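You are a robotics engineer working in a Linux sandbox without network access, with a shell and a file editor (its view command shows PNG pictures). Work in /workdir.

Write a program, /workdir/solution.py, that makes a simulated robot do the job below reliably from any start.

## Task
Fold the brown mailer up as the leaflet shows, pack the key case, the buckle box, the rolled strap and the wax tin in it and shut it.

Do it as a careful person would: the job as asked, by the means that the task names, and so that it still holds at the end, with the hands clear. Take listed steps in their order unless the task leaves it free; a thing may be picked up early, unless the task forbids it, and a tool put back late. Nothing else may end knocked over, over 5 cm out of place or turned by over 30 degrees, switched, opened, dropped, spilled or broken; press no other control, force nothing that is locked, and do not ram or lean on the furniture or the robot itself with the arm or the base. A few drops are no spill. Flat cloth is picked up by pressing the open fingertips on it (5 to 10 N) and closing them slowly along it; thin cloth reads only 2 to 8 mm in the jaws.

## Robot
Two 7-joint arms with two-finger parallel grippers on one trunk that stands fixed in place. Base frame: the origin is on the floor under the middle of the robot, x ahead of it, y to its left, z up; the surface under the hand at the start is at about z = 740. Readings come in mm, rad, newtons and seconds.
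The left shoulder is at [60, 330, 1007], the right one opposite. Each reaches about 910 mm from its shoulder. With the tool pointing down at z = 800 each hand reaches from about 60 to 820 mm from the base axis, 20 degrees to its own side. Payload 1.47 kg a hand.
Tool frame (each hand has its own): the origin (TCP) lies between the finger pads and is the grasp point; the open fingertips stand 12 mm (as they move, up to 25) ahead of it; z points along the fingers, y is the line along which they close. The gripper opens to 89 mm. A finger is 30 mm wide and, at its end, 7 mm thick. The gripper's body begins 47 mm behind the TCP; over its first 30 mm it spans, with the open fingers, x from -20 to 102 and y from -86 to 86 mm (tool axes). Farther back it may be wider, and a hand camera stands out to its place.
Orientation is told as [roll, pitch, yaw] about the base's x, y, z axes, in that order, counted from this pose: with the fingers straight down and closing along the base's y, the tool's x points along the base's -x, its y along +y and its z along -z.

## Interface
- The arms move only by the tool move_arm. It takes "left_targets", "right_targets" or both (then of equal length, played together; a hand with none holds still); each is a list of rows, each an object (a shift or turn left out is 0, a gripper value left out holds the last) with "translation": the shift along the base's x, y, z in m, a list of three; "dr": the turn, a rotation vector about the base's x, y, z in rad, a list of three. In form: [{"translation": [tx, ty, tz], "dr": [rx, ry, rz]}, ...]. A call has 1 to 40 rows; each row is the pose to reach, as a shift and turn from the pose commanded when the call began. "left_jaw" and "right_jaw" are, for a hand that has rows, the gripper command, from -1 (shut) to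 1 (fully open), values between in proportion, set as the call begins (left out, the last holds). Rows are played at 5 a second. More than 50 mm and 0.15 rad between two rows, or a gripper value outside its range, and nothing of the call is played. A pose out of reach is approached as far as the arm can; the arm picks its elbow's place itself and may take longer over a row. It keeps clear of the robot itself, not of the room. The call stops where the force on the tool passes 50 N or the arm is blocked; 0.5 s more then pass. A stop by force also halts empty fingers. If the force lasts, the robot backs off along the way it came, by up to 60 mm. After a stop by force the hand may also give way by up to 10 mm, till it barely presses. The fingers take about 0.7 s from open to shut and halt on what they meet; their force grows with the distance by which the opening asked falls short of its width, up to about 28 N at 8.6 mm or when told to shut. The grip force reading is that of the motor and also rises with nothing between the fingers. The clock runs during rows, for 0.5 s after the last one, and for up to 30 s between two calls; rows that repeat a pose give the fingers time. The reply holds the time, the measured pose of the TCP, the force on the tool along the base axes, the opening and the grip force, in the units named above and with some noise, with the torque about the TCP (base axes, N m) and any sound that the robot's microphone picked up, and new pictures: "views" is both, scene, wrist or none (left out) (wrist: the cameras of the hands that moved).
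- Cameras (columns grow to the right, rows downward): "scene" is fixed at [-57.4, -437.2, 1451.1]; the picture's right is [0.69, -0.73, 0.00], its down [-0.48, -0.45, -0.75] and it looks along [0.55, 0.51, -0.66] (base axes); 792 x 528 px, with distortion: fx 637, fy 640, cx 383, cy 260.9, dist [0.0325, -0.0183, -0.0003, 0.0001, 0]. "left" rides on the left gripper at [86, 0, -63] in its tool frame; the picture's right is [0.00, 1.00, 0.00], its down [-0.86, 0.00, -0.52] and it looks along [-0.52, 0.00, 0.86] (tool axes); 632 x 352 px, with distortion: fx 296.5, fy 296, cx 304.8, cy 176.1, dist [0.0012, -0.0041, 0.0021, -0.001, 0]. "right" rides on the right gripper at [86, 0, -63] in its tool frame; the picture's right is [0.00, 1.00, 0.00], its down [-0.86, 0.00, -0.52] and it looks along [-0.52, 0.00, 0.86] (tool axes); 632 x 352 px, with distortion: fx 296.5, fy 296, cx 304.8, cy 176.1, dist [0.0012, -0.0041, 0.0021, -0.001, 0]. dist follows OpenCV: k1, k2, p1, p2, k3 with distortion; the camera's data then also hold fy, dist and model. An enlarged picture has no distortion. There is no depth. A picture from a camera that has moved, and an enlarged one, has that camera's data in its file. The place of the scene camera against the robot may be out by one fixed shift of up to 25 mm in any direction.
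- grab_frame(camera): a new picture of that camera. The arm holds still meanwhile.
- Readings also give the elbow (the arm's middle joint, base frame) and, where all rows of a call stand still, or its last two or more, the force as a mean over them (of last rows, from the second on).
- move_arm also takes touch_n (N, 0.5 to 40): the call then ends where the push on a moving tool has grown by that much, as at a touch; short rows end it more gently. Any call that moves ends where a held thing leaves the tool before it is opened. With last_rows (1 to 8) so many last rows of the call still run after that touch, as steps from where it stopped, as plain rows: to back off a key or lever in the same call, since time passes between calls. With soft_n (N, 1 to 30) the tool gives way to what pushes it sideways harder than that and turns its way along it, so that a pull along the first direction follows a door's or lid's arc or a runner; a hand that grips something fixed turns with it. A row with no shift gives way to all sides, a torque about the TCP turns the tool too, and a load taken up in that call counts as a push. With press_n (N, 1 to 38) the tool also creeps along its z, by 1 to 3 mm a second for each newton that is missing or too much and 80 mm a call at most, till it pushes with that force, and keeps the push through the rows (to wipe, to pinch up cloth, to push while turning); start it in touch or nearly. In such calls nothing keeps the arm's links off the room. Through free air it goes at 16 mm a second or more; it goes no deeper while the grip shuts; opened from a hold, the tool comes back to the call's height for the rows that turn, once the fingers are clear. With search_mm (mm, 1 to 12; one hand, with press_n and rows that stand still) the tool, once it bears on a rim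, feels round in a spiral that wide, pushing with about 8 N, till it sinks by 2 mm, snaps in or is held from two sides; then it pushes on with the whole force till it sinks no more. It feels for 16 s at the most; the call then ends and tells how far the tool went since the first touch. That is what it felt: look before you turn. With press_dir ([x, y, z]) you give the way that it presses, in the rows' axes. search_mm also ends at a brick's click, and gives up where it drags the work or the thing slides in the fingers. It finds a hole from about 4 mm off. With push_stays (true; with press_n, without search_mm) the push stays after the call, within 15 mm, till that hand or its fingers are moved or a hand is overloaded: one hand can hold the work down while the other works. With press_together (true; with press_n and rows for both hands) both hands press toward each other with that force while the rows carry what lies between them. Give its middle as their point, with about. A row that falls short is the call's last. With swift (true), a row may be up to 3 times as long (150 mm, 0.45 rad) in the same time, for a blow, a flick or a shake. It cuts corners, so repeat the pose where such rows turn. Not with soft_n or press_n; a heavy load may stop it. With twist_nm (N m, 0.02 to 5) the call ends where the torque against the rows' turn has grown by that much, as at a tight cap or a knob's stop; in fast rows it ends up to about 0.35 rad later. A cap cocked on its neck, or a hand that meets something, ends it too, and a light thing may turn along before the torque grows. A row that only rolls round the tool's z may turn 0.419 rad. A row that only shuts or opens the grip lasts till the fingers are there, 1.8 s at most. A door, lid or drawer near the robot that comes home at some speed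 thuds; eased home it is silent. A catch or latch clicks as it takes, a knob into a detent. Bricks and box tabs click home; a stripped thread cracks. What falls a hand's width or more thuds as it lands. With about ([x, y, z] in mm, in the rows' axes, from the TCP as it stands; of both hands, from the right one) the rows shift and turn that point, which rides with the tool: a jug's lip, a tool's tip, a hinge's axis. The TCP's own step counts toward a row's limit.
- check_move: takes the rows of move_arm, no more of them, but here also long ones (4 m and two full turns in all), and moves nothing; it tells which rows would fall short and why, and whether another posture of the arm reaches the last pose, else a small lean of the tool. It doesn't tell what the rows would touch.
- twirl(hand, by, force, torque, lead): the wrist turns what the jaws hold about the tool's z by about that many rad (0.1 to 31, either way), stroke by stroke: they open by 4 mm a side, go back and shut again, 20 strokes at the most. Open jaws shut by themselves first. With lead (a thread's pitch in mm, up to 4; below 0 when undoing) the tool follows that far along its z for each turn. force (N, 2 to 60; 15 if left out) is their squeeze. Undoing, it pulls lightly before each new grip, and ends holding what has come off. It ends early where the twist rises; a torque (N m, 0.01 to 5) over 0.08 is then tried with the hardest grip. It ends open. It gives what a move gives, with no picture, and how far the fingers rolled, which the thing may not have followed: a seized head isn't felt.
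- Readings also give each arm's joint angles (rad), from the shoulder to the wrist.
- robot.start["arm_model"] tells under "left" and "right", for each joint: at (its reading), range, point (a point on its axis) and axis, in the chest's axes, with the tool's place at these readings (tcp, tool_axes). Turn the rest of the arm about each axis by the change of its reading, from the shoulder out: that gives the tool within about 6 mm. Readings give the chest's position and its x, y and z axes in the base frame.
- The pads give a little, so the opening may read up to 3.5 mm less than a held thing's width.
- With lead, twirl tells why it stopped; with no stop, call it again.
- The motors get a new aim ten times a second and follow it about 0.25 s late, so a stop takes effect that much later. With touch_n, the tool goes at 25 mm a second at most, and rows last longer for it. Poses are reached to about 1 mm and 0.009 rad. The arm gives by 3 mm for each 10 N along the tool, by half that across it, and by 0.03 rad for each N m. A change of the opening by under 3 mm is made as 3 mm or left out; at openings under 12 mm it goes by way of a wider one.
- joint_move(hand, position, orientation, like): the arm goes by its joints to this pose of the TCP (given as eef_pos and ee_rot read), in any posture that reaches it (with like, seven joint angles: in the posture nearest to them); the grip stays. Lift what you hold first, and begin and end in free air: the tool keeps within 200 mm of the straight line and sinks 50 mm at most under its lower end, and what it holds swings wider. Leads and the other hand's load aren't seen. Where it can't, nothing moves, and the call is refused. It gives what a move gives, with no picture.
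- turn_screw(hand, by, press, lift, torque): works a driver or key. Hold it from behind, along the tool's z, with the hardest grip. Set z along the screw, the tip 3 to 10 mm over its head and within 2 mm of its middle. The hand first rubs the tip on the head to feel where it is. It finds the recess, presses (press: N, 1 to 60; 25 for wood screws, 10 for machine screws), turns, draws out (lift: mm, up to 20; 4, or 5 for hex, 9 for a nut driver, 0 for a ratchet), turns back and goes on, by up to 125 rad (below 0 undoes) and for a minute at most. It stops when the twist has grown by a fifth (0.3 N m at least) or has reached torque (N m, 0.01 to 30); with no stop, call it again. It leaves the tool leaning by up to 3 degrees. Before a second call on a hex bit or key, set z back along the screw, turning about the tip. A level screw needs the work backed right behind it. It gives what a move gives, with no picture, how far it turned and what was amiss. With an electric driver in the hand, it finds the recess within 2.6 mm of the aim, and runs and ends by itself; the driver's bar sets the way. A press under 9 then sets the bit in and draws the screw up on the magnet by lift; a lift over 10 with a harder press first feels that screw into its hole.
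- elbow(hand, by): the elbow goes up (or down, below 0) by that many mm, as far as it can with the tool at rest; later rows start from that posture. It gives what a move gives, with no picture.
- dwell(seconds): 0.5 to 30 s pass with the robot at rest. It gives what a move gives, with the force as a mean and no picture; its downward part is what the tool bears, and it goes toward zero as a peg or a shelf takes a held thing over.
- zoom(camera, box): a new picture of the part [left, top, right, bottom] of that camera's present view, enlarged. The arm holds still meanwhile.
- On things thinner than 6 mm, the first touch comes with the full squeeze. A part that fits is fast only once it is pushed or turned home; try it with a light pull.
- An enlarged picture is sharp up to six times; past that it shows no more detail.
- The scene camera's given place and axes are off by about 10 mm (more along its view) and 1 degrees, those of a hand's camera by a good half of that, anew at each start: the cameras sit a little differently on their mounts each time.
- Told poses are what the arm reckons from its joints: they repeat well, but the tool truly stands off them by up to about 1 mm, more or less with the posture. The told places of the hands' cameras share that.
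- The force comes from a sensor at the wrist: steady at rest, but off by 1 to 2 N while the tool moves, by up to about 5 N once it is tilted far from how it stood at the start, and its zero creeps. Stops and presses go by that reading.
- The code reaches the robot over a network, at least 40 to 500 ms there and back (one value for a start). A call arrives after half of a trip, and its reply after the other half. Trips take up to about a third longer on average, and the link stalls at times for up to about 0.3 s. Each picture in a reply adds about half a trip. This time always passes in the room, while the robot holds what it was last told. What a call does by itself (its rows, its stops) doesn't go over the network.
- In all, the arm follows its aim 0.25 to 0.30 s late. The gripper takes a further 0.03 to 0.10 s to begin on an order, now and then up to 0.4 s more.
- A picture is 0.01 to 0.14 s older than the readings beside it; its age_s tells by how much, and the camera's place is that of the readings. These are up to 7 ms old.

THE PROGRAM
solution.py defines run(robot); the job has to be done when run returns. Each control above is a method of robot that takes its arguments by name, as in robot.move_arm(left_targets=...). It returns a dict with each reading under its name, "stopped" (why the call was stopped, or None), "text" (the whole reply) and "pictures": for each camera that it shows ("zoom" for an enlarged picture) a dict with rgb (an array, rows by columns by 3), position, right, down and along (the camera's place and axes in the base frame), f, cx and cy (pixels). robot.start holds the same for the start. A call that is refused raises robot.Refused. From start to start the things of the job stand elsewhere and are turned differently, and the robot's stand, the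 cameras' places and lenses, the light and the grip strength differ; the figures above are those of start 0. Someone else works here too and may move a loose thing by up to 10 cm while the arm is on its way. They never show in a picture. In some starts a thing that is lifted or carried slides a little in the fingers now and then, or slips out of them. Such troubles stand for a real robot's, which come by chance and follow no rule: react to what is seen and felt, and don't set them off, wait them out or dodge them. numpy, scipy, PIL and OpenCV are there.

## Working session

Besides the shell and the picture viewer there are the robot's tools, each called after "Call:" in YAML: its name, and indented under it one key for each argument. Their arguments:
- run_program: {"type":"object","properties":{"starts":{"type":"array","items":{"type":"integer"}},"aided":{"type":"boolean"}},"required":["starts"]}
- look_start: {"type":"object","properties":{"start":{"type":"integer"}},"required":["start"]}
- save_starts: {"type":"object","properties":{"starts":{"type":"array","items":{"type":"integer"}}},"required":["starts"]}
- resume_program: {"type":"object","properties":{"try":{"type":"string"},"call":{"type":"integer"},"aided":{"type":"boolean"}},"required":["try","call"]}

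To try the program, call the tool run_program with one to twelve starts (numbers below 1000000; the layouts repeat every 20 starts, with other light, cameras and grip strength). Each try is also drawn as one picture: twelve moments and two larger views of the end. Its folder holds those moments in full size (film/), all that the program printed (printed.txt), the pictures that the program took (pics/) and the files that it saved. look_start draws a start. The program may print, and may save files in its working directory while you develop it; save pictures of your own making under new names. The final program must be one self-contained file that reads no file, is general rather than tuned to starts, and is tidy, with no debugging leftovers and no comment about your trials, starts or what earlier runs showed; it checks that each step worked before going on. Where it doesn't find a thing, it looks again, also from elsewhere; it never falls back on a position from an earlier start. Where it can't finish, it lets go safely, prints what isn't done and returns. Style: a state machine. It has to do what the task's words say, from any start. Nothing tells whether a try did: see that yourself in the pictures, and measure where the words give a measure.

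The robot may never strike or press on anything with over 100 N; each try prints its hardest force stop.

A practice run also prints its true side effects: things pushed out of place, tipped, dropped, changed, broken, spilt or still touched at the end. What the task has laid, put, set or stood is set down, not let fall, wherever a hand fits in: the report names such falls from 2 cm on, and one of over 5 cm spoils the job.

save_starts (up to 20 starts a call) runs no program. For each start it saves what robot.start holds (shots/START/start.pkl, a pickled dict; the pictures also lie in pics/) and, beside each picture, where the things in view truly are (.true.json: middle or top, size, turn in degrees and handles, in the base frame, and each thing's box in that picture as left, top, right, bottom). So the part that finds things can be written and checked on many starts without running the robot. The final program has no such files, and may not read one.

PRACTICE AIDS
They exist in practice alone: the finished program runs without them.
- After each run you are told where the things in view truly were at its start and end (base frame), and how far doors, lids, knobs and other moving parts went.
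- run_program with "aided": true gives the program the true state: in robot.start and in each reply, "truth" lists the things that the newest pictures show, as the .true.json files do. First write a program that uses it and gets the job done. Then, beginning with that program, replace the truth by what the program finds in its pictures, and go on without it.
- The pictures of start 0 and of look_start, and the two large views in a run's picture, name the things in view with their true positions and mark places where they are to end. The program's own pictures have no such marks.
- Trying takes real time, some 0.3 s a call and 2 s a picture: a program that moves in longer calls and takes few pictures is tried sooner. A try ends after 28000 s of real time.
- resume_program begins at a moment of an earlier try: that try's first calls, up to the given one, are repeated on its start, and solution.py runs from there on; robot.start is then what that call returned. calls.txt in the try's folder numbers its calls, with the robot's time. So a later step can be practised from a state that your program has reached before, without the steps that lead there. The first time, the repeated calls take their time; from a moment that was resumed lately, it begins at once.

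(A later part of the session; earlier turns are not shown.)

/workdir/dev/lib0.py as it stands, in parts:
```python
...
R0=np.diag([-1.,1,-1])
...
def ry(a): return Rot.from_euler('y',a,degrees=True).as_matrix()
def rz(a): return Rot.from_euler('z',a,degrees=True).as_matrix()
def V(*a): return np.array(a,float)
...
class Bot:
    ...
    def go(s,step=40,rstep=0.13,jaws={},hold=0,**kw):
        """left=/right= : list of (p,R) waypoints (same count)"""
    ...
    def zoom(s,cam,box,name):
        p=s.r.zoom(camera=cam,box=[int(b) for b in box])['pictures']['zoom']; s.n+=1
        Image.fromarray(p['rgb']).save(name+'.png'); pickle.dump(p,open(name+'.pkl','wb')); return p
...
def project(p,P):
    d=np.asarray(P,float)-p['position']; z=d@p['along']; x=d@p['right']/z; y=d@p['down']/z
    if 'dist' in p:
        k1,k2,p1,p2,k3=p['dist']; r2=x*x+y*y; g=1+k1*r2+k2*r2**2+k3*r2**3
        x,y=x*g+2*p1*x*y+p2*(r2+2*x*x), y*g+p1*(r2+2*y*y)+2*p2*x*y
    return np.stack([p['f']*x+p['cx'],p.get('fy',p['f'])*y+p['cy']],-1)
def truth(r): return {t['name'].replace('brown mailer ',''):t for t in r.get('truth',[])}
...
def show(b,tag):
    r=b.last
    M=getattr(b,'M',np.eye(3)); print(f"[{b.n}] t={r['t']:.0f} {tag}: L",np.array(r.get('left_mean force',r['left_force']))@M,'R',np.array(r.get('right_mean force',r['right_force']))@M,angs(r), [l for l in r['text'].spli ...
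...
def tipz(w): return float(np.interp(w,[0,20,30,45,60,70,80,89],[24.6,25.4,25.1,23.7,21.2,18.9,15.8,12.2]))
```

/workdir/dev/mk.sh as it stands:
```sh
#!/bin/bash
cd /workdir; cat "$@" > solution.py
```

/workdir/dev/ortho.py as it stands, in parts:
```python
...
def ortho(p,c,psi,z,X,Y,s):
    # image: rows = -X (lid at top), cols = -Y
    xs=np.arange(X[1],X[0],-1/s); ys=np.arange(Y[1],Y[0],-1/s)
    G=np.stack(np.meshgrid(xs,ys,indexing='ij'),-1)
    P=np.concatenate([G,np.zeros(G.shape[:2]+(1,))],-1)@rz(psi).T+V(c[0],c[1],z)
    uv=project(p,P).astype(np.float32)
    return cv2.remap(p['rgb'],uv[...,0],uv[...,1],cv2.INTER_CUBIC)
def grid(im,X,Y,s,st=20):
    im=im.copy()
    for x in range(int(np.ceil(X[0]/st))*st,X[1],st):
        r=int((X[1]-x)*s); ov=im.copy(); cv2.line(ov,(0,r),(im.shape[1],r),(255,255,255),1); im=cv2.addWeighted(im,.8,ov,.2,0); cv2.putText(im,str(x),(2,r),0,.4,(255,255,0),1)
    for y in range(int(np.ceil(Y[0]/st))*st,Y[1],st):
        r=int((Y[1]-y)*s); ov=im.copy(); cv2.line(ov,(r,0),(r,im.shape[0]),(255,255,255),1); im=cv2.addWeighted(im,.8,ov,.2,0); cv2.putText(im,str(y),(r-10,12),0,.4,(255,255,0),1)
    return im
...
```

Call:
resume_program:
  try: "018_start2"
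  call: 13
  aided: true

```text
start 2: the program ran to its end; ended at 109 s after 30 calls; force stops 0; side effects: mailer front is still touched; picture: runs/020_start2/film.png
truly, at the start (base frame, mm): brown mailer middle [426.0, 134.0, 741.0], turned -71.0 degrees; key case middle [360.0, -353.0, 758.0], turned 126.0 degrees; brown mailer inside top [430.0, 136.0, 743.0], turned -71.0 degrees; buckle box middle [435.0, -300.0, 759.0], turned 126.0 degrees; rolled strap middle [378.0, -222.0, 759.0], turned 126.0 degrees; wax tin middle [300.0, -272.0, 758.0], turned 126.0 degrees; brown mailer front wall middle [336.0, 103.0, 741.0], turned to 0.0 degrees (shut 90.0, open 0.0); brown mailer right front ear middle [380.0, -18.0, 741.0], turned to -0.0 degrees (shut 90.0, open 0.0); brown mailer right outer wall middle [471.0, 7.0, 741.0], turned to 0.0 degrees (shut 90.0, open 0.0); spares board middle [376.0, -288.0, 744.0], turned 126.0 degrees; brown mailer right wall top middle [483.0, -26.0, 741.0], turned to 0.0 degrees (shut 90.0, open 0.0); brown mailer back wall middle [516.0, 166.0, 741.0], turned to -0.0 degrees (shut 90.0, open 0.0); brown mailer right inner wall middle [494.0, -58.0, 741.0], turned to 0.0 degrees (shut 90.0, open 0.0); brown mailer right back ear middle [558.0, 44.0, 741.0], turned to 0.0 degrees (shut 90.0, open 0.0); brown mailer left front ear middle [295.0, 224.0, 741.0], turned to -0.0 degrees (shut 90.0, open 0.0); brown mailer left outer wall middle [381.0, 262.0, 741.0], turned to 0.0 degrees (shut 90.0, open 0.0)
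truly, at the end (base frame, mm): brown mailer middle [467.0, 148.0, 742.0], turned -69.0 degrees; brown mailer inside top [471.0, 149.0, 743.0], turned -69.0 degrees; rolled strap middle [378.0, -222.0, 759.0], turned 126.0 degrees; wax tin middle [300.0, -272.0, 758.0], turned 126.0 degrees; brown mailer front wall middle [402.0, 123.0, 772.0], turned to 79.8 degrees (shut 90.0, open 0.0); brown mailer right front ear middle [449.0, 3.0, 771.0], turned to -0.0 degrees (shut 90.0, open 0.0); brown mailer right outer wall middle [516.0, 22.0, 742.0], turned to 0.0 degrees (shut 90.0, open 0.0); brown mailer right wall top middle [528.0, -11.0, 742.0], turned to 0.0 degrees (shut 90.0, open 0.0); brown mailer left front ear middle [356.0, 243.0, 771.0], turned to 0.0 degrees (shut 90.0, open 0.0); brown mailer back wall middle [557.0, 182.0, 742.0], turned to -0.0 degrees (shut 90.0, open 0.0); brown mailer right inner wall middle [541.0, -43.0, 742.0], turned to 0.0 degrees (shut 90.0, open 0.0); brown mailer left outer wall middle [419.0, 274.0, 742.0], turned to 0.0 degrees (shut 90.0, open 0.0); brown mailer right back ear middle [601.0, 62.0, 742.0], turned to 0.2 degrees (shut 90.0, open 0.0); brown mailer left inner wall middle [394.0, 339.0, 742.0], turned to 0.0 degrees (shut 90.0, open 0.0); brown mailer left wall top middle [406.0, 307.0, 742.0], turned to 0.0 degrees (shut 90.0, open 0.0); brown mailer left back ear middle [509.0, 302.0, 742.0], turned to 0.1 degrees (shut 90.0, open 0.0)
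truly, parts that move: brown mailer front wall turns from 90 (shut) to 0 (open) degrees: 0 at the start, 0 to 129 on the way, 79.8 at the end; brown mailer right front ear turns from 90 (shut) to 0 (open) degrees: -0 at the start, -0 to -0 on the way, -0 at the end; brown mailer right outer wall turns from 90 (shut) to 0 (open) degrees: 0 at the start, 0 to 0.2 on the way, 0 at the end; brown mailer right wall top turns from 90 (shut) to 0 (open) degrees: 0 at the start, 0 to 0 on the way, 0 at the end; brown mailer back wall turns from 90 (shut) to 0 (open) degrees: -0 at the start, -0 to 0.5 on the way, -0 at the end; brown mailer right inner wall turns from 90 (shut) to 0 (open) degrees: 0 at the start, 0 to 0 on the way, 0 at the end; brown mailer right back ear turns from 90 (shut) to 0 (open) degrees: 0 at the start, 0 to 0.2 on the way, 0.2 at the end; brown mailer left front ear turns from 90 (shut) to 0 (open) degrees: -0 at the start, -0 to -0 on the way, 0 at the end
9.9 FW 15.9 [432.0, 136.0, 741.0] -70.0 0
3 t=49 under [-3.9 -0.1 -1.2] [ 1.  1. -4.] w 31.0 FW 42.1 [432.0, 136.0, 741.0] -70.0 0
4 t=51 pinch [ 1.  -1.1 -0.2] [-1. -5. -5.] w 2.9 FW 44.7 [432.0, 136.0, 741.0] -70.0 0
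5 t=54 left off [ 0.3 -0.   0.8] [  4. -16.   2.] w 2.9 FW 43.5 [432.0, 137.0, 742.0] -70.0 1
6 t=56 at 70 [-0.2  0.3  1.1] [-15. -20.  -2.] w 3.2 FW 68.6 [434.0, 137.0, 742.0] -70.0 0
7 t=58 at 90 [-0.   0.3  1.3] [-21. -21.   1.] w 3.2 FW 88.8 [433.0, 137.0, 742.0] -70.0 0
8 t=60   back 65 [-0.1 -0.2  2. ] [ 4. -5. -7.] w 2.9 FW 64.4 [433.0, 136.0, 742.0] -71.0 0
9 t=61   open [ 0.1  0.1 -0.1] [3. 1. 0.] w 59.8 FW 44.2 [439.0, 138.0, 742.0] -70.0 0
10 t=64   2 s [ 0.1  0.  -0.1] [ 0.  1. -1.] w 59.8 FW 44.2 [439.0, 138.0, 742.0] -70.0 0
12 t=68   pinch [ 0.4  0.  -0.2] [-1. -3.  5.] w 2.9 FW 44.6 [440.0, 138.0, 742.0] -70.0 0
13 t=71 at 110 [-0.5  0.2  3. ] [-26. -12.  -5.] w 3.2 FW 109.4 [439.0, 139.0, 741.0] -70.0 0
14 t=73   back 85 [-0.1  0.   3.3] [17. -8.  3.] w 2.9 FW 84.5 [440.0, 138.0, 741.0] -70.0 0
15 t=75   open [ 0.1  0.1 -0.1] [-2.  2. -1.] w 60.1 FW 55.6 [449.0, 141.0, 742.0] -70.0 0
16 t=77   2 s [ 0.1  0.1 -0.1] [-1.  1.  0.] w 60.1 FW 55.6 [449.0, 141.0, 742.0] -70.0 0
18 t=81   pinch [-0.   0.4  2.5] [ -0. -16.  11.] w 2.9 FW 54.7 [452.0, 142.0, 742.0] -70.0 0
19 t=85 at 130 [0.5 1.6 5.2] [ 4. -8.  2.] w 2.9 FW 129.0 [446.0, 139.0, 741.0] -70.0 0
20 t=87   back 105 [-0.3  1.9  5.1] [20.  2.  9.] w 3.2 FW 104.2 [447.0, 141.0, 741.0] -70.0 0
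21 t=89   open [-0.2  0.2  0.1] [-4. -1.  1.] w 60.1 FW 70.3 [453.0, 143.0, 742.0] -70.0 0
22 t=92   2 s [-0.2  0.3  0.1] [-3.  0.  0.] w 60.1 FW 70.3 [453.0, 143.0, 741.0] -70.0 0
24 t=96   pinch [ 1.  -0.1  3.8] [-12. -18. -10.] w 3.2 FW 68.1 [456.0, 144.0, 742.0] -70.0 0
  !! 25 right hand out of reach, approached as far as the arm can: row 11 (row 11: the arm is stretched; short by 5.0 mm and 0.07 rad)
25 t=99 at 145 [0.8 0.7 5.9] [0. 3. 0.] w 2.9 FW 128.5 [447.0, 141.0, 741.0] -70.0 0
  !! 26 right hand out of reach, approached as far as the arm can: row 1 (row 1: the arm is stretched; short by 8.0 mm and 0.087 rad)
26 t=100   back 120 [0.7 1.7 6.8] [-12.   4.   9.] w 2.9 FW 128.6 [447.0, 141.0, 741.0] -70.0 0
27 t=102   open [-0.5  0.2  0.3] [-5. -2.  4.] w 59.8 FW 80.2 [467.0, 148.0, 742.0] -69.0 0
28 t=104   2 s [-0.5  0.4  0.4] [-5. -3.  3.] w 59.8 FW 80.1 [467.0, 149.0, 742.0] -69.0 0
30 t=108   pinch [0.5 0.3 1.8] [-24. -11.  -7.] w 2.9 FW 79.8 [467.0, 148.0, 742.0] -69.0 0
```

```bash
cd /workdir; cut -c1-220 $(ls -d runs/* | tail -1)/printed.txt | head -50
```

```text
[0] t=40 start: L [ 4.8  0.1 15.3] R [ 0.2  0.1 -0. ] [432.0, 136.0, 741.0] yaw -70.0 tilt 0 | FW=16 BW=0 RFE=0 ROW=0 LOW=0 RWT=-0 LFE=0 LBE=0 LID=-0 LWT=-0 RIW=-0 RLW=0 []
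2 t=44 pre [ 0.4 -0.  -0.4] [ 2. -2.  0.] w 29.9 FW 15.9 [432.0, 136.0, 741.0] -70.0 0
3 t=49 under [-3.9 -0.1 -1.2] [ 1.  1. -4.] w 31.0 FW 42.1 [432.0, 136.0, 741.0] -70.0 0
4 t=51 pinch [ 1.  -1.1 -0.2] [-1. -5. -5.] w 2.9 FW 44.7 [432.0, 136.0, 741.0] -70.0 0
5 t=54 left off [ 0.3 -0.   0.8] [  4. -16.   2.] w 2.9 FW 43.5 [432.0, 137.0, 742.0] -70.0 1
6 t=56 at 70 [-0.2  0.3  1.1] [-15. -20.  -2.] w 3.2 FW 68.6 [434.0, 137.0, 742.0] -70.0 0
7 t=58 at 90 [-0.   0.3  1.3] [-21. -21.   1.] w 3.2 FW 88.8 [433.0, 137.0, 742.0] -70.0 0
8 t=60   back 65 [-0.1 -0.2  2. ] [ 4. -5. -7.] w 2.9 FW 64.4 [433.0, 136.0, 742.0] -71.0 0
9 t=61   open [ 0.1  0.1 -0.1] [3. 1. 0.] w 59.8 FW 44.2 [439.0, 138.0, 742.0] -70.0 0
10 t=64   2 s [ 0.1  0.  -0.1] [ 0.  1. -1.] w 59.8 FW 44.2 [439.0, 138.0, 742.0] -70.0 0
12 t=68   pinch [ 0.4  0.  -0.2] [-1. -3.  5.] w 2.9 FW 44.6 [440.0, 138.0, 742.0] -70.0 0
13 t=71 at 110 [-0.5  0.2  3. ] [-26. -12.  -5.] w 3.2 FW 109.4 [439.0, 139.0, 741.0] -70.0 0
14 t=73   back 85 [-0.1  0.   3.3] [17. -8.  3.] w 2.9 FW 84.5 [440.0, 138.0, 741.0] -70.0 0
15 t=75   open [ 0.1  0.1 -0.1] [-2.  2. -1.] w 60.1 FW 55.6 [449.0, 141.0, 742.0] -70.0 0
16 t=77   2 s [ 0.1  0.1 -0.1] [-1.  1.  0.] w 60.1 FW 55.6 [449.0, 141.0, 742.0] -70.0 0
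18 t=81   pinch [-0.   0.4  2.5] [ -0. -16.  11.] w 2.9 FW 54.7 [452.0, 142.0, 742.0] -70.0 0
19 t=85 at 130 [0.5 1.6 5.2] [ 4. -8.  2.] w 2.9 FW 129.0 [446.0, 139.0, 741.0] -70.0 0
20 t=87   back 105 [-0.3  1.9  5.1] [20.  2.  9.] w 3.2 FW 104.2 [447.0, 141.0, 741.0] -70.0 0
21 t=89   open [-0.2  0.2  0.1] [-4. -1.  1.] w 60.1 FW 70.3 [453.0, 143.0, 742.0] -70.0 0
22 t=92   2 s [-0.2  0.3  0.1] [-3.  0.  0.] w 60.1 FW 70.3 [453.0, 143.0, 741.0] -70.0 0
24 t=96   pinch [ 1.  -0.1  3.8] [-12. -18. -10.] w 3.2 FW 68.1 [456.0, 144.0, 742.0] -70.0 0
  !! 25 right hand out of reach, approached as far as the arm can: row 11 (row 11: the arm is stretched; short by 5.0 mm and 0.07 rad)
25 t=99 at 145 [0.8 0.7 5.9] [0. 3. 0.] w 2.9 FW 128.5 [447.0, 141.0, 741.0] -70.0 0
  !! 26 right hand out of reach, approached as far as the arm can: row 1 (row 1: the arm is stretched; short by 8.0 mm and 0.087 rad)
26 t=100   back 120 [0.7 1.7 6.8] [-12.   4.   9.] w 2.9 FW 128.6 [447.0, 141.0, 741.0] -70.0 0
27 t=102   open [-0.5  0.2  0.3] [-5. -2.  4.] w 59.8 FW 80.2 [467.0, 148.0, 742.0] -69.0 0
28 t=104   2 s [-0.5  0.4  0.4] [-5. -3.  3.] w 59.8 FW 80.1 [467.0, 149.0, 742.0] -69.0 0
30 t=108   pinch [0.5 0.3 1.8] [-24. -11.  -7.] w 2.9 FW 79.8 [467.0, 148.0, 742.0] -69.0 0
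```

```bash
cd /workdir; cat > dev/t4.py <<'EOF'
def run(robot):
    b=Bot(robot); T=truth(robot.start)
    c=V(*T['brown mailer']['centre'][:2],740); M=b.M=rz(T['brown mailer']['yaw']+90)
    def P(tip,R,off=(0,0,24.6)): R=M@R; return (c+M@V(*tip)-R@V(*off),R)
    show(b,'start')
    Y=-40
    def arc(a,r,n=0,w=3):
        R=ry(a-90)@rz(90)@R0
        ca,sa=np.cos(np.radians(a)),np.sin(np.radians(a))
        return P((-64-r*ca+n*sa,Y,1.5+r*sa+n*ca),R,(0,0,tipz(w)))
    def sh(tag):
        r=b.last; t=truth(r); f=np.array(r.get('right_mean force',r['right_force']))@M; m=np.array(r['right_moment'])@M
        print(b.n,'t=%.0f'%r['t'],tag,f,np.round(m*100),'w',r['right_gripper_width'],'FW',t['front wall']['now'],t['brown mailer']['centre'],t['brown mailer']['yaw'],t['brown mailer']['tilt'])
    a0=89
    for a1,hold in ((90,10),(90,30),(90,0),(90,0),(120,0),(120,0),(120,10),(120,30)):
        b.go(right=[arc(a,38) for a in np.linspace(a0,a1,int(abs(a1-a0)/7)+2)[1:]],hold=2); sh('at %d'%a1)
        if b.last['right_gripper_width']<0.5: return
        if hold: b.last=robot.dwell(seconds=hold); b.n+=1; sh('  held %d'%hold)
        a0=a1*0.7
        b.go(right=[arc(a,38) for a in np.linspace(a1,a0,6)[1:]])
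        b.go(right=arc(a0,45,0,60),jaws={'right':60},hold=4); sh('  open')
        t=truth(b.last); a0=max(45,t['front wall']['now'])
        c=V(*t['brown mailer']['centre'][:2],740); M=b.M=rz(t['brown mailer']['yaw']+90)
        b.go(right=arc(a0,38),jaws={'right':30},hold=0)
        b.go(right=arc(a0,38),jaws={'right':0},hold=1)
EOF
dev/mk.sh dev/lib0.py dev/t4.py
```

```text
(no output)
```

Call:
resume_program:
  try: "020_start2"
  call: 20
  aided: true

```text
start 2: the program ran to its end; ended at 213 s after 44 calls; force stops 0; side effects: mailer front is still touched; picture: runs/021_start2/film.png
truly, at the start (base frame, mm): brown mailer middle [426.0, 134.0, 741.0], turned -71.0 degrees; key case middle [360.0, -353.0, 758.0], turned 126.0 degrees; brown mailer inside top [430.0, 136.0, 743.0], turned -71.0 degrees; buckle box middle [435.0, -300.0, 759.0], turned 126.0 degrees; rolled strap middle [378.0, -222.0, 759.0], turned 126.0 degrees; wax tin middle [300.0, -272.0, 758.0], turned 126.0 degrees; brown mailer front wall middle [336.0, 103.0, 741.0], turned to 0.0 degrees (shut 90.0, open 0.0); brown mailer right front ear middle [380.0, -18.0, 741.0], turned to -0.0 degrees (shut 90.0, open 0.0); brown mailer right outer wall middle [471.0, 7.0, 741.0], turned to 0.0 degrees (shut 90.0, open 0.0); spares board middle [376.0, -288.0, 744.0], turned 126.0 degrees; brown mailer right wall top middle [483.0, -26.0, 741.0], turned to 0.0 degrees (shut 90.0, open 0.0); brown mailer back wall middle [516.0, 166.0, 741.0], turned to -0.0 degrees (shut 90.0, open 0.0); brown mailer right inner wall middle [494.0, -58.0, 741.0], turned to 0.0 degrees (shut 90.0, open 0.0); brown mailer right back ear middle [558.0, 44.0, 741.0], turned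 to 0.0 degrees (shut 90.0, open 0.0); brown mailer left front ear middle [295.0, 224.0, 741.0], turned to -0.0 degrees (shut 90.0, open 0.0); brown mailer left outer wall middle [381.0, 262.0, 741.0], turned to 0.0 degrees (shut 90.0, open 0.0)
truly, at the end (base frame, mm): brown mailer middle [444.0, 137.0, 742.0], turned -70.0 degrees; brown mailer inside top [448.0, 139.0, 743.0], turned -70.0 degrees; rolled strap middle [378.0, -222.0, 759.0], turned 126.0 degrees; wax tin middle [300.0, -272.0, 758.0], turned 126.0 degrees; brown mailer front wall middle [374.0, 112.0, 771.0], turned to 70.7 degrees (shut 90.0, open 0.0); brown mailer right front ear middle [418.0, -9.0, 770.0], turned to 0.0 degrees (shut 90.0, open 0.0); brown mailer right outer wall middle [490.0, 10.0, 742.0], turned to 0.1 degrees (shut 90.0, open 0.0); brown mailer right wall top middle [502.0, -23.0, 742.0], turned to -0.0 degrees (shut 90.0, open 0.0); brown mailer left front ear middle [331.0, 233.0, 770.0], turned to 0.0 degrees (shut 90.0, open 0.0); brown mailer right inner wall middle [513.0, -55.0, 742.0], turned to -0.0 degrees (shut 90.0, open 0.0); brown mailer back wall middle [534.0, 170.0, 742.0], turned to 0.1 degrees (shut 90.0, open 0.0); brown mailer left outer wall middle [399.0, 264.0, 742.0], turned to 0.1 degrees (shut 90.0, open 0.0); brown mailer right back ear middle [577.0, 48.0, 742.0], turned to 0.2 degrees (shut 90.0, open 0.0); brown mailer left inner wall middle [375.0, 329.0, 742.0], turned to -0.0 degrees (shut 90.0, open 0.0); brown mailer left wall top middle [387.0, 297.0, 742.0], turned to -0.0 degrees (shut 90.0, open 0.0); brown mailer left back ear middle [489.0, 290.0, 742.0], turned to 0.1 degrees (shut 90.0, open 0.0)
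truly, parts that move: brown mailer front wall turns from 90 (shut) to 0 (open) degrees: 0 at the start, 0 to 120.4 on the way, 70.7 at the end; brown mailer right front ear turns from 90 (shut) to 0 (open) degrees: -0 at the start, -0 to -0 on the way, 0 at the end; brown mailer right outer wall turns from 90 (shut) to 0 (open) degrees: 0 at the start, 0 to 0.2 on the way, 0.1 at the end; brown mailer right wall top turns from 90 (shut) to 0 (open) degrees: 0 at the start, 0 to 0 on the way, -0 at the end; brown mailer back wall turns from 90 (shut) to 0 (open) degrees: -0 at the start, -0 to 0.5 on the way, 0.1 at the end; brown mailer right inner wall turns from 90 (shut) to 0 (open) degrees: 0 at the start, 0 to 0 on the way, -0 at the end; brown mailer right back ear turns from 90 (shut) to 0 (open) degrees: 0 at the start, 0 to 0.2 on the way, 0.2 at the end; brown mailer left front ear turns from 90 (shut) to 0 (open) degrees: -0 at the start, -0 to -0 on the way, 0 at the end
[0] t=58 start: L [-0.   0.3 -0.3] R [-0.   0.3  1.3] [433.0, 137.0, 742.0] yaw -70.0 tilt 0 | FW=89 RFE=0 ROW=0 RWT=-0 LFE=0 BW=0 RIW=-0 LOW=0 LWT=-0 LIW=-0 LBE=0 LID=0 []
1 t=59 at 90 [-1.2  0.1  3. ] [-30.  -9.  -7.] w 2.9 FW 89.5 [434.0, 138.0, 742.0] -70.0 0
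2 t=70   held 10 [-0.9  0.2  2.8] [-28. -10.  -7.] w 2.9 FW 89.6 [434.0, 138.0, 742.0] -70.0 0
4 t=73   open [ 0.2  0.1 -0.3] [-1. -2. -1.] w 59.8 FW 51.6 [435.0, 138.0, 742.0] -70.0 0
7 t=78 at 90 [-0.5  0.2  1.3] [-18. -12.  -7.] w 2.9 FW 89.7 [436.0, 138.0, 742.0] -70.0 0
8 t=109   held 30 [-0.4  0.1  0.8] [-16. -12.  -6.] w 2.9 FW 89.7 [436.0, 138.0, 742.0] -70.0 0
10 t=113   open [0.2 0.1 0.1] [ 0.  3. -1.] w 59.8 FW 51.8 [436.0, 137.0, 742.0] -70.0 0
13 t=118 at 90 [-0.4  0.1  2.2] [-33. -12.  -8.] w 2.9 FW 89.6 [436.0, 137.0, 742.0] -70.0 0
15 t=121   open [ 0.1 -0.1  0.1] [1. 3. 0.] w 59.8 FW 51.8 [437.0, 136.0, 741.0] -70.0 0
18 t=126 at 90 [-0.5  0.8  1.5] [-19. -12.   3.] w 2.9 FW 89.9 [437.0, 137.0, 742.0] -70.0 0
20 t=130   open [0.2 0.2 0.1] [-2.  4. -1.] w 59.8 FW 51.9 [438.0, 136.0, 742.0] -70.0 0
23 t=136 at 120 [-0.9  0.5  1.8] [ -9. -14.   1.] w 2.9 FW 119.9 [438.0, 138.0, 742.0] -70.0 0
25 t=140   open [ 0.2  0.4 -0.1] [-8.  2. -1.] w 59.8 FW 61.3 [441.0, 137.0, 741.0] -70.0 0
28 t=146 at 120 [-0.6  0.1  4.3] [-24.  -7.   9.] w 2.9 FW 120.4 [439.0, 137.0, 741.0] -70.0 0
30 t=150   open [0.  0.1 0. ] [-2.  2. -1.] w 59.8 FW 65.0 [442.0, 137.0, 742.0] -70.0 0
33 t=156 at 120 [-0.8  0.5  2.5] [-13. -10.   0.] w 2.9 FW 120.1 [441.0, 137.0, 741.0] -70.0 0
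34 t=166   held 10 [-1.1  1.   2.1] [-11. -12.   1.] w 2.9 FW 120.2 [442.0, 137.0, 741.0] -70.0 0
36 t=170   open [0.  0.3 0.1] [-3.  2. -1.] w 60.5 FW 70.7 [443.0, 136.0, 742.0] -70.0 0
39 t=175 at 120 [-0.2  0.6  1.6] [ -2. -16.   3.] w 2.9 FW 119.7 [443.0, 138.0, 742.0] -70.0 0
40 t=206   held 30 [-0.   0.4  1.1] [ -5. -15.  -1.] w 2.9 FW 119.8 [443.0, 138.0, 742.0] -70.0 0
42 t=210   open [-0.1  0.3  0.1] [-4. -2.  0.] w 59.8 FW 70.7 [444.0, 137.0, 741.0] -70.0 0
```

```bash
cd /workdir; cut -c1-220 $(ls -d runs/* | tail -1)/printed.txt | head -50; head -24 runs/020_start2/calls.txt
```

```text
[0] t=58 start: L [-0.   0.3 -0.3] R [-0.   0.3  1.3] [433.0, 137.0, 742.0] yaw -70.0 tilt 0 | FW=89 RFE=0 ROW=0 RWT=-0 LFE=0 BW=0 RIW=-0 LOW=0 LWT=-0 LIW=-0 LBE=0 LID=0 []
1 t=59 at 90 [-1.2  0.1  3. ] [-30.  -9.  -7.] w 2.9 FW 89.5 [434.0, 138.0, 742.0] -70.0 0
2 t=70   held 10 [-0.9  0.2  2.8] [-28. -10.  -7.] w 2.9 FW 89.6 [434.0, 138.0, 742.0] -70.0 0
4 t=73   open [ 0.2  0.1 -0.3] [-1. -2. -1.] w 59.8 FW 51.6 [435.0, 138.0, 742.0] -70.0 0
7 t=78 at 90 [-0.5  0.2  1.3] [-18. -12.  -7.] w 2.9 FW 89.7 [436.0, 138.0, 742.0] -70.0 0
8 t=109   held 30 [-0.4  0.1  0.8] [-16. -12.  -6.] w 2.9 FW 89.7 [436.0, 138.0, 742.0] -70.0 0
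10 t=113   open [0.2 0.1 0.1] [ 0.  3. -1.] w 59.8 FW 51.8 [436.0, 137.0, 742.0] -70.0 0
13 t=118 at 90 [-0.4  0.1  2.2] [-33. -12.  -8.] w 2.9 FW 89.6 [436.0, 137.0, 742.0] -70.0 0
15 t=121   open [ 0.1 -0.1  0.1] [1. 3. 0.] w 59.8 FW 51.8 [437.0, 136.0, 741.0] -70.0 0
18 t=126 at 90 [-0.5  0.8  1.5] [-19. -12.   3.] w 2.9 FW 89.9 [437.0, 137.0, 742.0] -70.0 0
20 t=130   open [0.2 0.2 0.1] [-2.  4. -1.] w 59.8 FW 51.9 [438.0, 136.0, 742.0] -70.0 0
23 t=136 at 120 [-0.9  0.5  1.8] [ -9. -14.   1.] w 2.9 FW 119.9 [438.0, 138.0, 742.0] -70.0 0
25 t=140   open [ 0.2  0.4 -0.1] [-8.  2. -1.] w 59.8 FW 61.3 [441.0, 137.0, 741.0] -70.0 0
28 t=146 at 120 [-0.6  0.1  4.3] [-24.  -7.   9.] w 2.9 FW 120.4 [439.0, 137.0, 741.0] -70.0 0
30 t=150   open [0.  0.1 0. ] [-2.  2. -1.] w 59.8 FW 65.0 [442.0, 137.0, 742.0] -70.0 0
33 t=156 at 120 [-0.8  0.5  2.5] [-13. -10.   0.] w 2.9 FW 120.1 [441.0, 137.0, 741.0] -70.0 0
34 t=166   held 10 [-1.1  1.   2.1] [-11. -12.   1.] w 2.9 FW 120.2 [442.0, 137.0, 741.0] -70.0 0
36 t=170   open [0.  0.3 0.1] [-3.  2. -1.] w 60.5 FW 70.7 [443.0, 136.0, 742.0] -70.0 0
39 t=175 at 120 [-0.2  0.6  1.6] [ -2. -16.   3.] w 2.9 FW 119.7 [443.0, 138.0, 742.0] -70.0 0
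40 t=206   held 30 [-0.   0.4  1.1] [ -5. -15.  -1.] w 2.9 FW 119.8 [443.0, 138.0, 742.0] -70.0 0
42 t=210   open [-0.1  0.3  0.1] [-4. -2.  0.] w 59.8 FW 70.7 [444.0, 137.0, 741.0] -70.0 0
1 7.6 s move_arm
2 10.3 s move_arm
3 13.1 s move_arm
4 14.8 s move_arm
5 17.4 s move_arm
6 19.3 s move_arm
7 21.5 s move_arm
8 23.7 s move_arm
9 25.8 s move_arm
10 28.0 s move_arm
11 30.2 s move_arm
12 33.9 s move_arm
13 39.6 s dwell
14 41.1 s move_arm
15 44.4 s move_arm
16 48.6 s move_arm
17 50.9 s move_arm
18 53.5 s move_arm
19 55.6 s move_arm
20 57.6 s move_arm
21 59.6 s move_arm
22 61.4 s move_arm
23 64.1 s dwell
24 65.6 s move_arm
```

```bash
cd /workdir; cat dev/ortho.py; python3 - <<'EOF'
import json,glob
for n in range(20):
    D={}
    for f in glob.glob(f'shots/{n}/pics/*.true.json'):
        j=json.load(open(f))
        if n==0 and 'scene' in f: print(str(j)[:1500])
        for t in (j if isinstance(j,list) else j.get('things',[])): D[t['name']]=t
    print(n,[(k,v.get('centre'),v.get('yaw')) for k,v in D.items() if k in('brown mailer','spares board') or 'leaf' in k or 'sheet' in k], [k for k in D if not k.startswith('brown')])
EOF
```

```text
import sys; sys.path.insert(0,'/workdir/dev')
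from lib0 import *
import glob
def ortho(p,c,psi,z,X,Y,s):
    # image: rows = -X (lid at top), cols = -Y
    xs=np.arange(X[1],X[0],-1/s); ys=np.arange(Y[1],Y[0],-1/s)
    G=np.stack(np.meshgrid(xs,ys,indexing='ij'),-1)
    P=np.concatenate([G,np.zeros(G.shape[:2]+(1,))],-1)@rz(psi).T+V(c[0],c[1],z)
    uv=project(p,P).astype(np.float32)
    return cv2.remap(p['rgb'],uv[...,0],uv[...,1],cv2.INTER_CUBIC)
def grid(im,X,Y,s,st=20):
    im=im.copy()
    for x in range(int(np.ceil(X[0]/st))*st,X[1],st):
        r=int((X[1]-x)*s); ov=im.copy(); cv2.line(ov,(0,r),(im.shape[1],r),(255,255,255),1); im=cv2.addWeighted(im,.8,ov,.2,0); cv2.putText(im,str(x),(2,r),0,.4,(255,255,0),1)
    for y in range(int(np.ceil(Y[0]/st))*st,Y[1],st):
        r=int((Y[1]-y)*s); ov=im.copy(); cv2.line(ov,(r,0),(r,im.shape[0]),(255,255,255),1); im=cv2.addWeighted(im,.8,ov,.2,0); cv2.putText(im,str(y),(r-10,12),0,.4,(255,255,0),1)
    return im
if __name__=='__main__':
    X=(-150,330);Y=(-260,260);s=3
    acc=0;w=0
    for f in sorted(glob.glob('runs/003_start4/z??.pkl')):
        p=pickle.load(open(f,'rb')); im=ortho(p,(400,254),2,743,X,Y,s).astype(float); m=cv2.erode((im.sum(2)>0).astype(np.uint8),np.ones((7,7)))[...,None]
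        acc=acc+im*m; w=w+m
    im=(acc/np.maximum(w,1)).astype(np.uint8)
    Image.fromarray(grid(im,X,Y,s)).save('pics/ortho.png')
{'time_s': 0.0, 'things': [{'name': 'brown mailer', 'centre': [453.0, 189.0, 741.0], 'size': [206.0, 128.0, 3.0], 'yaw': -72.0, 'tilt': 0, 'foot_top_z': [740.0, 743.0], 'box': [234, 218, 381, 302]}, {'name': 'key case', 'centre': [448.0, -215.0, 758.0], 'size': [75.0, 50.0, 19.0], 'yaw': -54.0, 'tilt': 0, 'foot_top_z': [749.0, 768.0], 'box': [482, 370, 543, 411]}, {'name': 'brown mailer inside', 'top': [456.0, 190.0, 743.0], 'size': [162.0, 101.0], 'yaw': -72.0}, {'name': 'buckle box', 'centre': [373.0, -268.0, 759.0], 'size': [60.0, 40.0, 20.0], 'yaw': -54.0, 'tilt': 0, 'foot_top_z': [749.0, 769.0], 'box': [486, 430, 540, 475]}, {'name': 'rolled strap', 'centre': [430.0, -346.0, 759.0], 'size': [52.0, 52.0, 20.0], 'yaw': -54.0, 'tilt': 0, 'foot_top_z': [749.0, 769.0], 'box': [571, 438, 620, 487]}, {'name': 'wax tin', 'centre': [508.0, -297.0, 758.0], 'size': [44.0, 44.0, 18.0], 'yaw': -54.0, 'tilt': 0, 'foot_top_z': [749.0, 767.0], 'box': [573, 381, 611, 417]}, {'name': 'brown mailer front wall', 'centre': [362.0, 160.0, 741.0], 'moves': 'turns', 'axis': [-0.31, 0.95, 0.0], 'pivot': [392.0, 169.0, 741.0], 'now': 0.0, 'shut_open': [90.0, 0.0], 'box': [211, 262, 344, 329]}, {'name': 'brown mailer right front ear', 'centre': [403.0, 38.0, 741.0], 'handles': [[414.0, 17.0, 741.0]], 'moves': 'turns', 'axis': [-0.95, -0.31, 0.0], 'pivot': [392.0, 64.0, 741.0], 'now': -0.0, 'shut_open': [90.0, 0.0], 'box': [325, 301, 377, 335]}, {'name': 'spares board', 'centre': [432.0, -280.0, 74
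0 [('brown mailer', [453.0, 189.0, 741.0], -72.0), ('spares board', [432.0, -280.0, 744.0], -54.0)] ['key case', 'buckle box', 'rolled strap', 'wax tin', 'spares board']
1 [('brown mailer', [551.0, 246.0, 741.0], -128.0), ('spares board', [597.0, -193.0, 744.0], 160.0)] ['key case', 'buckle box', 'rolled strap', 'wax tin', 'spares board', 'lining']
2 [('brown mailer', [426.0, 134.0, 741.0], -71.0), ('spares board', [376.0, -288.0, 744.0], 126.0)] ['key case', 'buckle box', 'rolled strap', 'wax tin', 'spares board']
3 [('brown mailer', [439.0, 241.0, 741.0], -76.0), ('spares board', [496.0, -204.0, 744.0], 140.0)] ['key case', 'buckle box', 'rolled strap', 'wax tin', 'spares board']
4 [('brown mailer', [400.0, 254.0, 741.0], -88.0), ('spares board', [333.0, -203.0, 744.0], 13.0)] ['key case', 'buckle box', 'rolled strap', 'wax tin', 'spares board']
5 [('brown mailer', [415.0, 307.0, 741.0], -131.0), ('spares board', [386.0, -193.0, 744.0], -16.0)] ['key case', 'buckle box', 'rolled strap', 'wax tin', 'spares board']
6 [('brown mailer', [449.0, 151.0, 741.0], -97.0), ('spares board', [584.0, -241.0, 744.0], -171.0)] ['key case', 'buckle box', 'rolled strap', 'wax tin', 'spares board']
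7 [('brown mailer', [381.0, 316.0, 741.0], -76.0), ('spares board', [505.0, -162.0, 744.0], -159.0)] ['key case', 'buckle box', 'rolled strap', 'wax tin', 'spares board']
8 [('brown mailer', [403.0, 235.0, 741.0], -115.0), ('spares board', [410.0, -202.0, 744.0], -87.0)] ['key case', 'buckle box', 'rolled strap', 'wax tin', 'spares board']
9 [('brown mailer', [350.0, 283.0, 741.0], -58.0), ('spares board', [443.0, -139.0, 744.0], -135.0)] ['key case', 'buckle box', 'rolled strap', 'wax tin', 'spares board', 'lining']
10 [('brown mailer', [382.0, 216.0, 741.0], -94.0), ('spares board', [529.0, -174.0, 744.0], 96.0)] ['key case', 'buckle box', 'rolled strap', 'wax tin', 'spares board']
11 [('brown mailer', [425.0, 232.0, 741.0], -107.0), ('spares board', [513.0, -195.0, 744.0], 82.0)] ['key case', 'buckle box', 'rolled strap', 'wax tin', 'spares board']
12 [('brown mailer', [392.0, 213.0, 741.0], -108.0), ('spares board', [404.0, -181.0, 744.0], -13.0)] ['key case', 'buckle box', 'rolled strap', 'wax tin', 'spares board']
13 [('brown mailer', [380.0, 258.0, 741.0], -98.0), ('spares board', [495.0, -215.0, 744.0], 7.0)] ['key case', 'buckle box', 'rolled strap', 'wax tin', 'spares board']
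14 [('brown mailer', [410.0, 285.0, 741.0], -60.0), ('spares board', [502.0, -136.0, 744.0], -166.0)] ['key case', 'buckle box', 'rolled strap', 'wax tin', 'spares board']
15 [('brown mailer', [317.0, 176.0, 741.0], -93.0)] ['key case', 'buckle box', 'rolled strap', 'wax tin']
16 [('brown mailer', [445.0, 118.0, 741.0], -111.0)] ['key case', 'buckle box', 'rolled strap', 'wax tin']
17 [('brown mailer', [435.0, 246.0, 741.0], -127.0), ('spares board', [410.0, -150.0, 744.0], -10.0)] ['key case', 'buckle box', 'rolled strap', 'wax tin', 'spares board']
18 [('brown mailer', [332.0, 289.0, 741.0], -91.0), ('spares board', [382.0, -122.0, 744.0], -109.0)] ['key case', 'buckle box', 'rolled strap', 'wax tin', 'spares board']
19 [('brown mailer', [550.0, 254.0, 741.0], -84.0), ('spares board', [555.0, -223.0, 744.0], -127.0)] ['key case', 'buckle box', 'rolled strap', 'wax tin', 'spares board', 'lining']
```

```bash
cd /workdir; cat > dev/over.py <<'EOF'
import sys; sys.path.insert(0,'/workdir/dev')
from ortho import *
ims=[]
X=(50,1050);Y=(-500,700);s=0.33
for n in range(20):
    st=pickle.load(open(f'shots/{n}/start.pkl','rb'))
    im=None
    for cam in('left','right','scene'):
        p=st['pictures'][cam]
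        xs=np.arange(X[1],X[0],-1/s); ys=np.arange(Y[1],Y[0],-1/s)
        G=np.stack(np.meshgrid(xs,ys,indexing='ij'),-1); P=np.concatenate([G,np.full(G.shape[:2]+(1,),740.)],-1)
        o=ortho(p,(0,0),0,740,X,Y,s); o[((P-p['position'])@p['along'])<50]=0
        if im is None: im=o
        else:
            m=o.sum(2)>0
            if cam=='scene':
                white=(o.min(2)>140)&(im.sum(2)>0); m&=~white
            else: m&=im.sum(2)==0
            im[m]=o[m]
    im=grid(im,X,Y,s,200); cv2.putText(im,str(n),(180,320),0,1,(255,0,0),2); ims.append(im)
Image.fromarray(np.vstack([np.hstack(ims[i:i+4]) for i in range(0,20,4)])).save('pics/over.png')
EOF
python3 dev/over.py
```

```text
(no output)
```

View /workdir/pics/over.png

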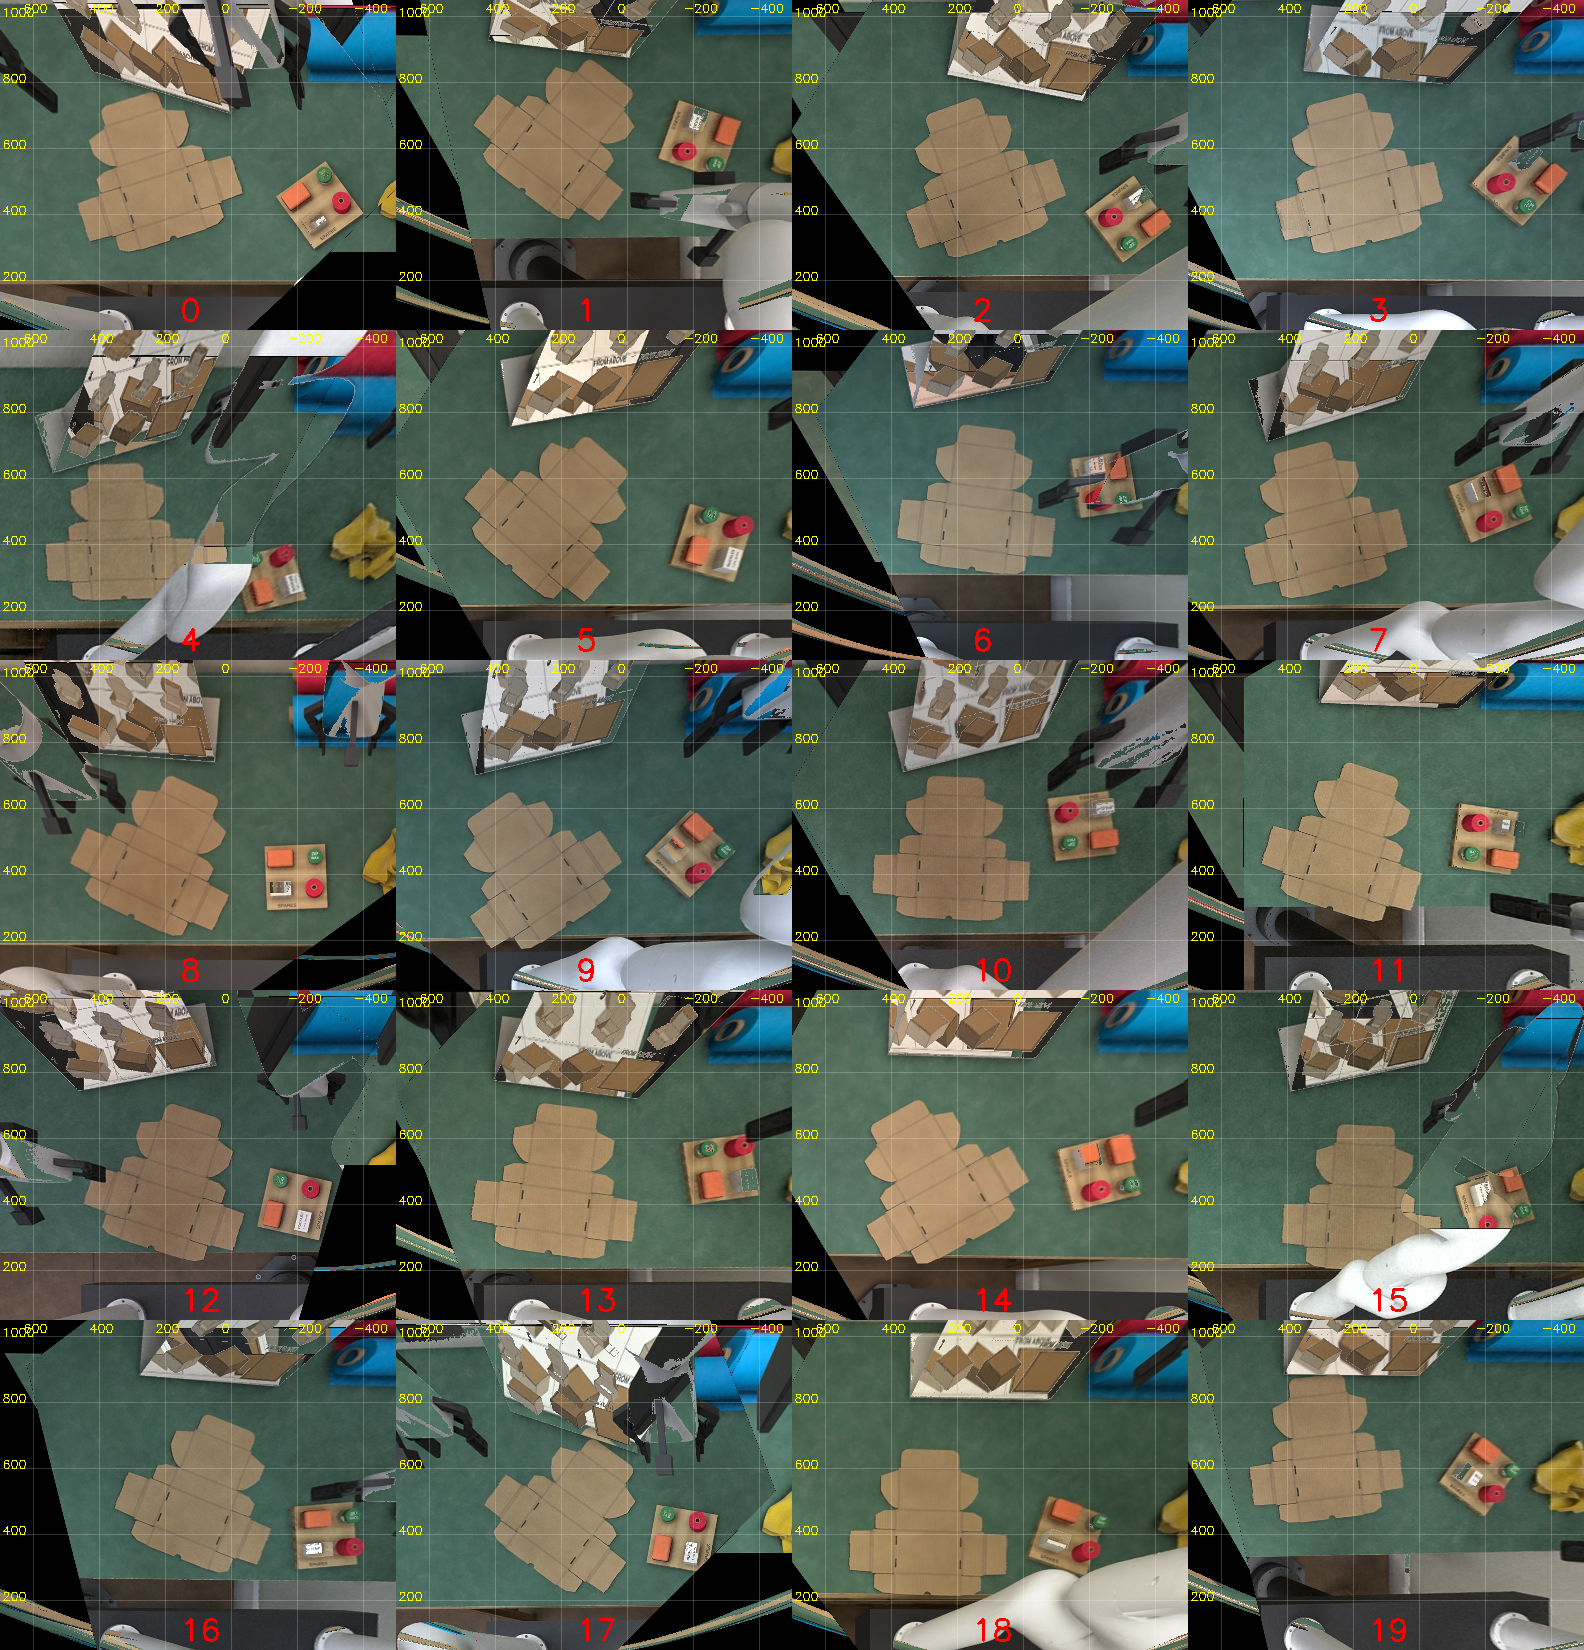

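```bash
cd /workdir; python3 - <<'EOF'
import pickle,numpy as np,cv2
from PIL import Image
ims=[]
for n in range(20):
    p=pickle.load(open(f'shots/{n}/start.pkl','rb'))['pictures']['scene']
    im=cv2.resize(p['rgb'],(330,220),interpolation=cv2.INTER_AREA); cv2.putText(im,f"{n} {np.round(p['position']).astype(int).tolist()}",(4,16),0,.5,(255,255,0),2); ims.append(im)
Image.fromarray(np.vstack([np.hstack(ims[i:i+4]) for i in range(0,20,4)])).save('pics/m0.png')
EOF
```

```text
(no output)
```

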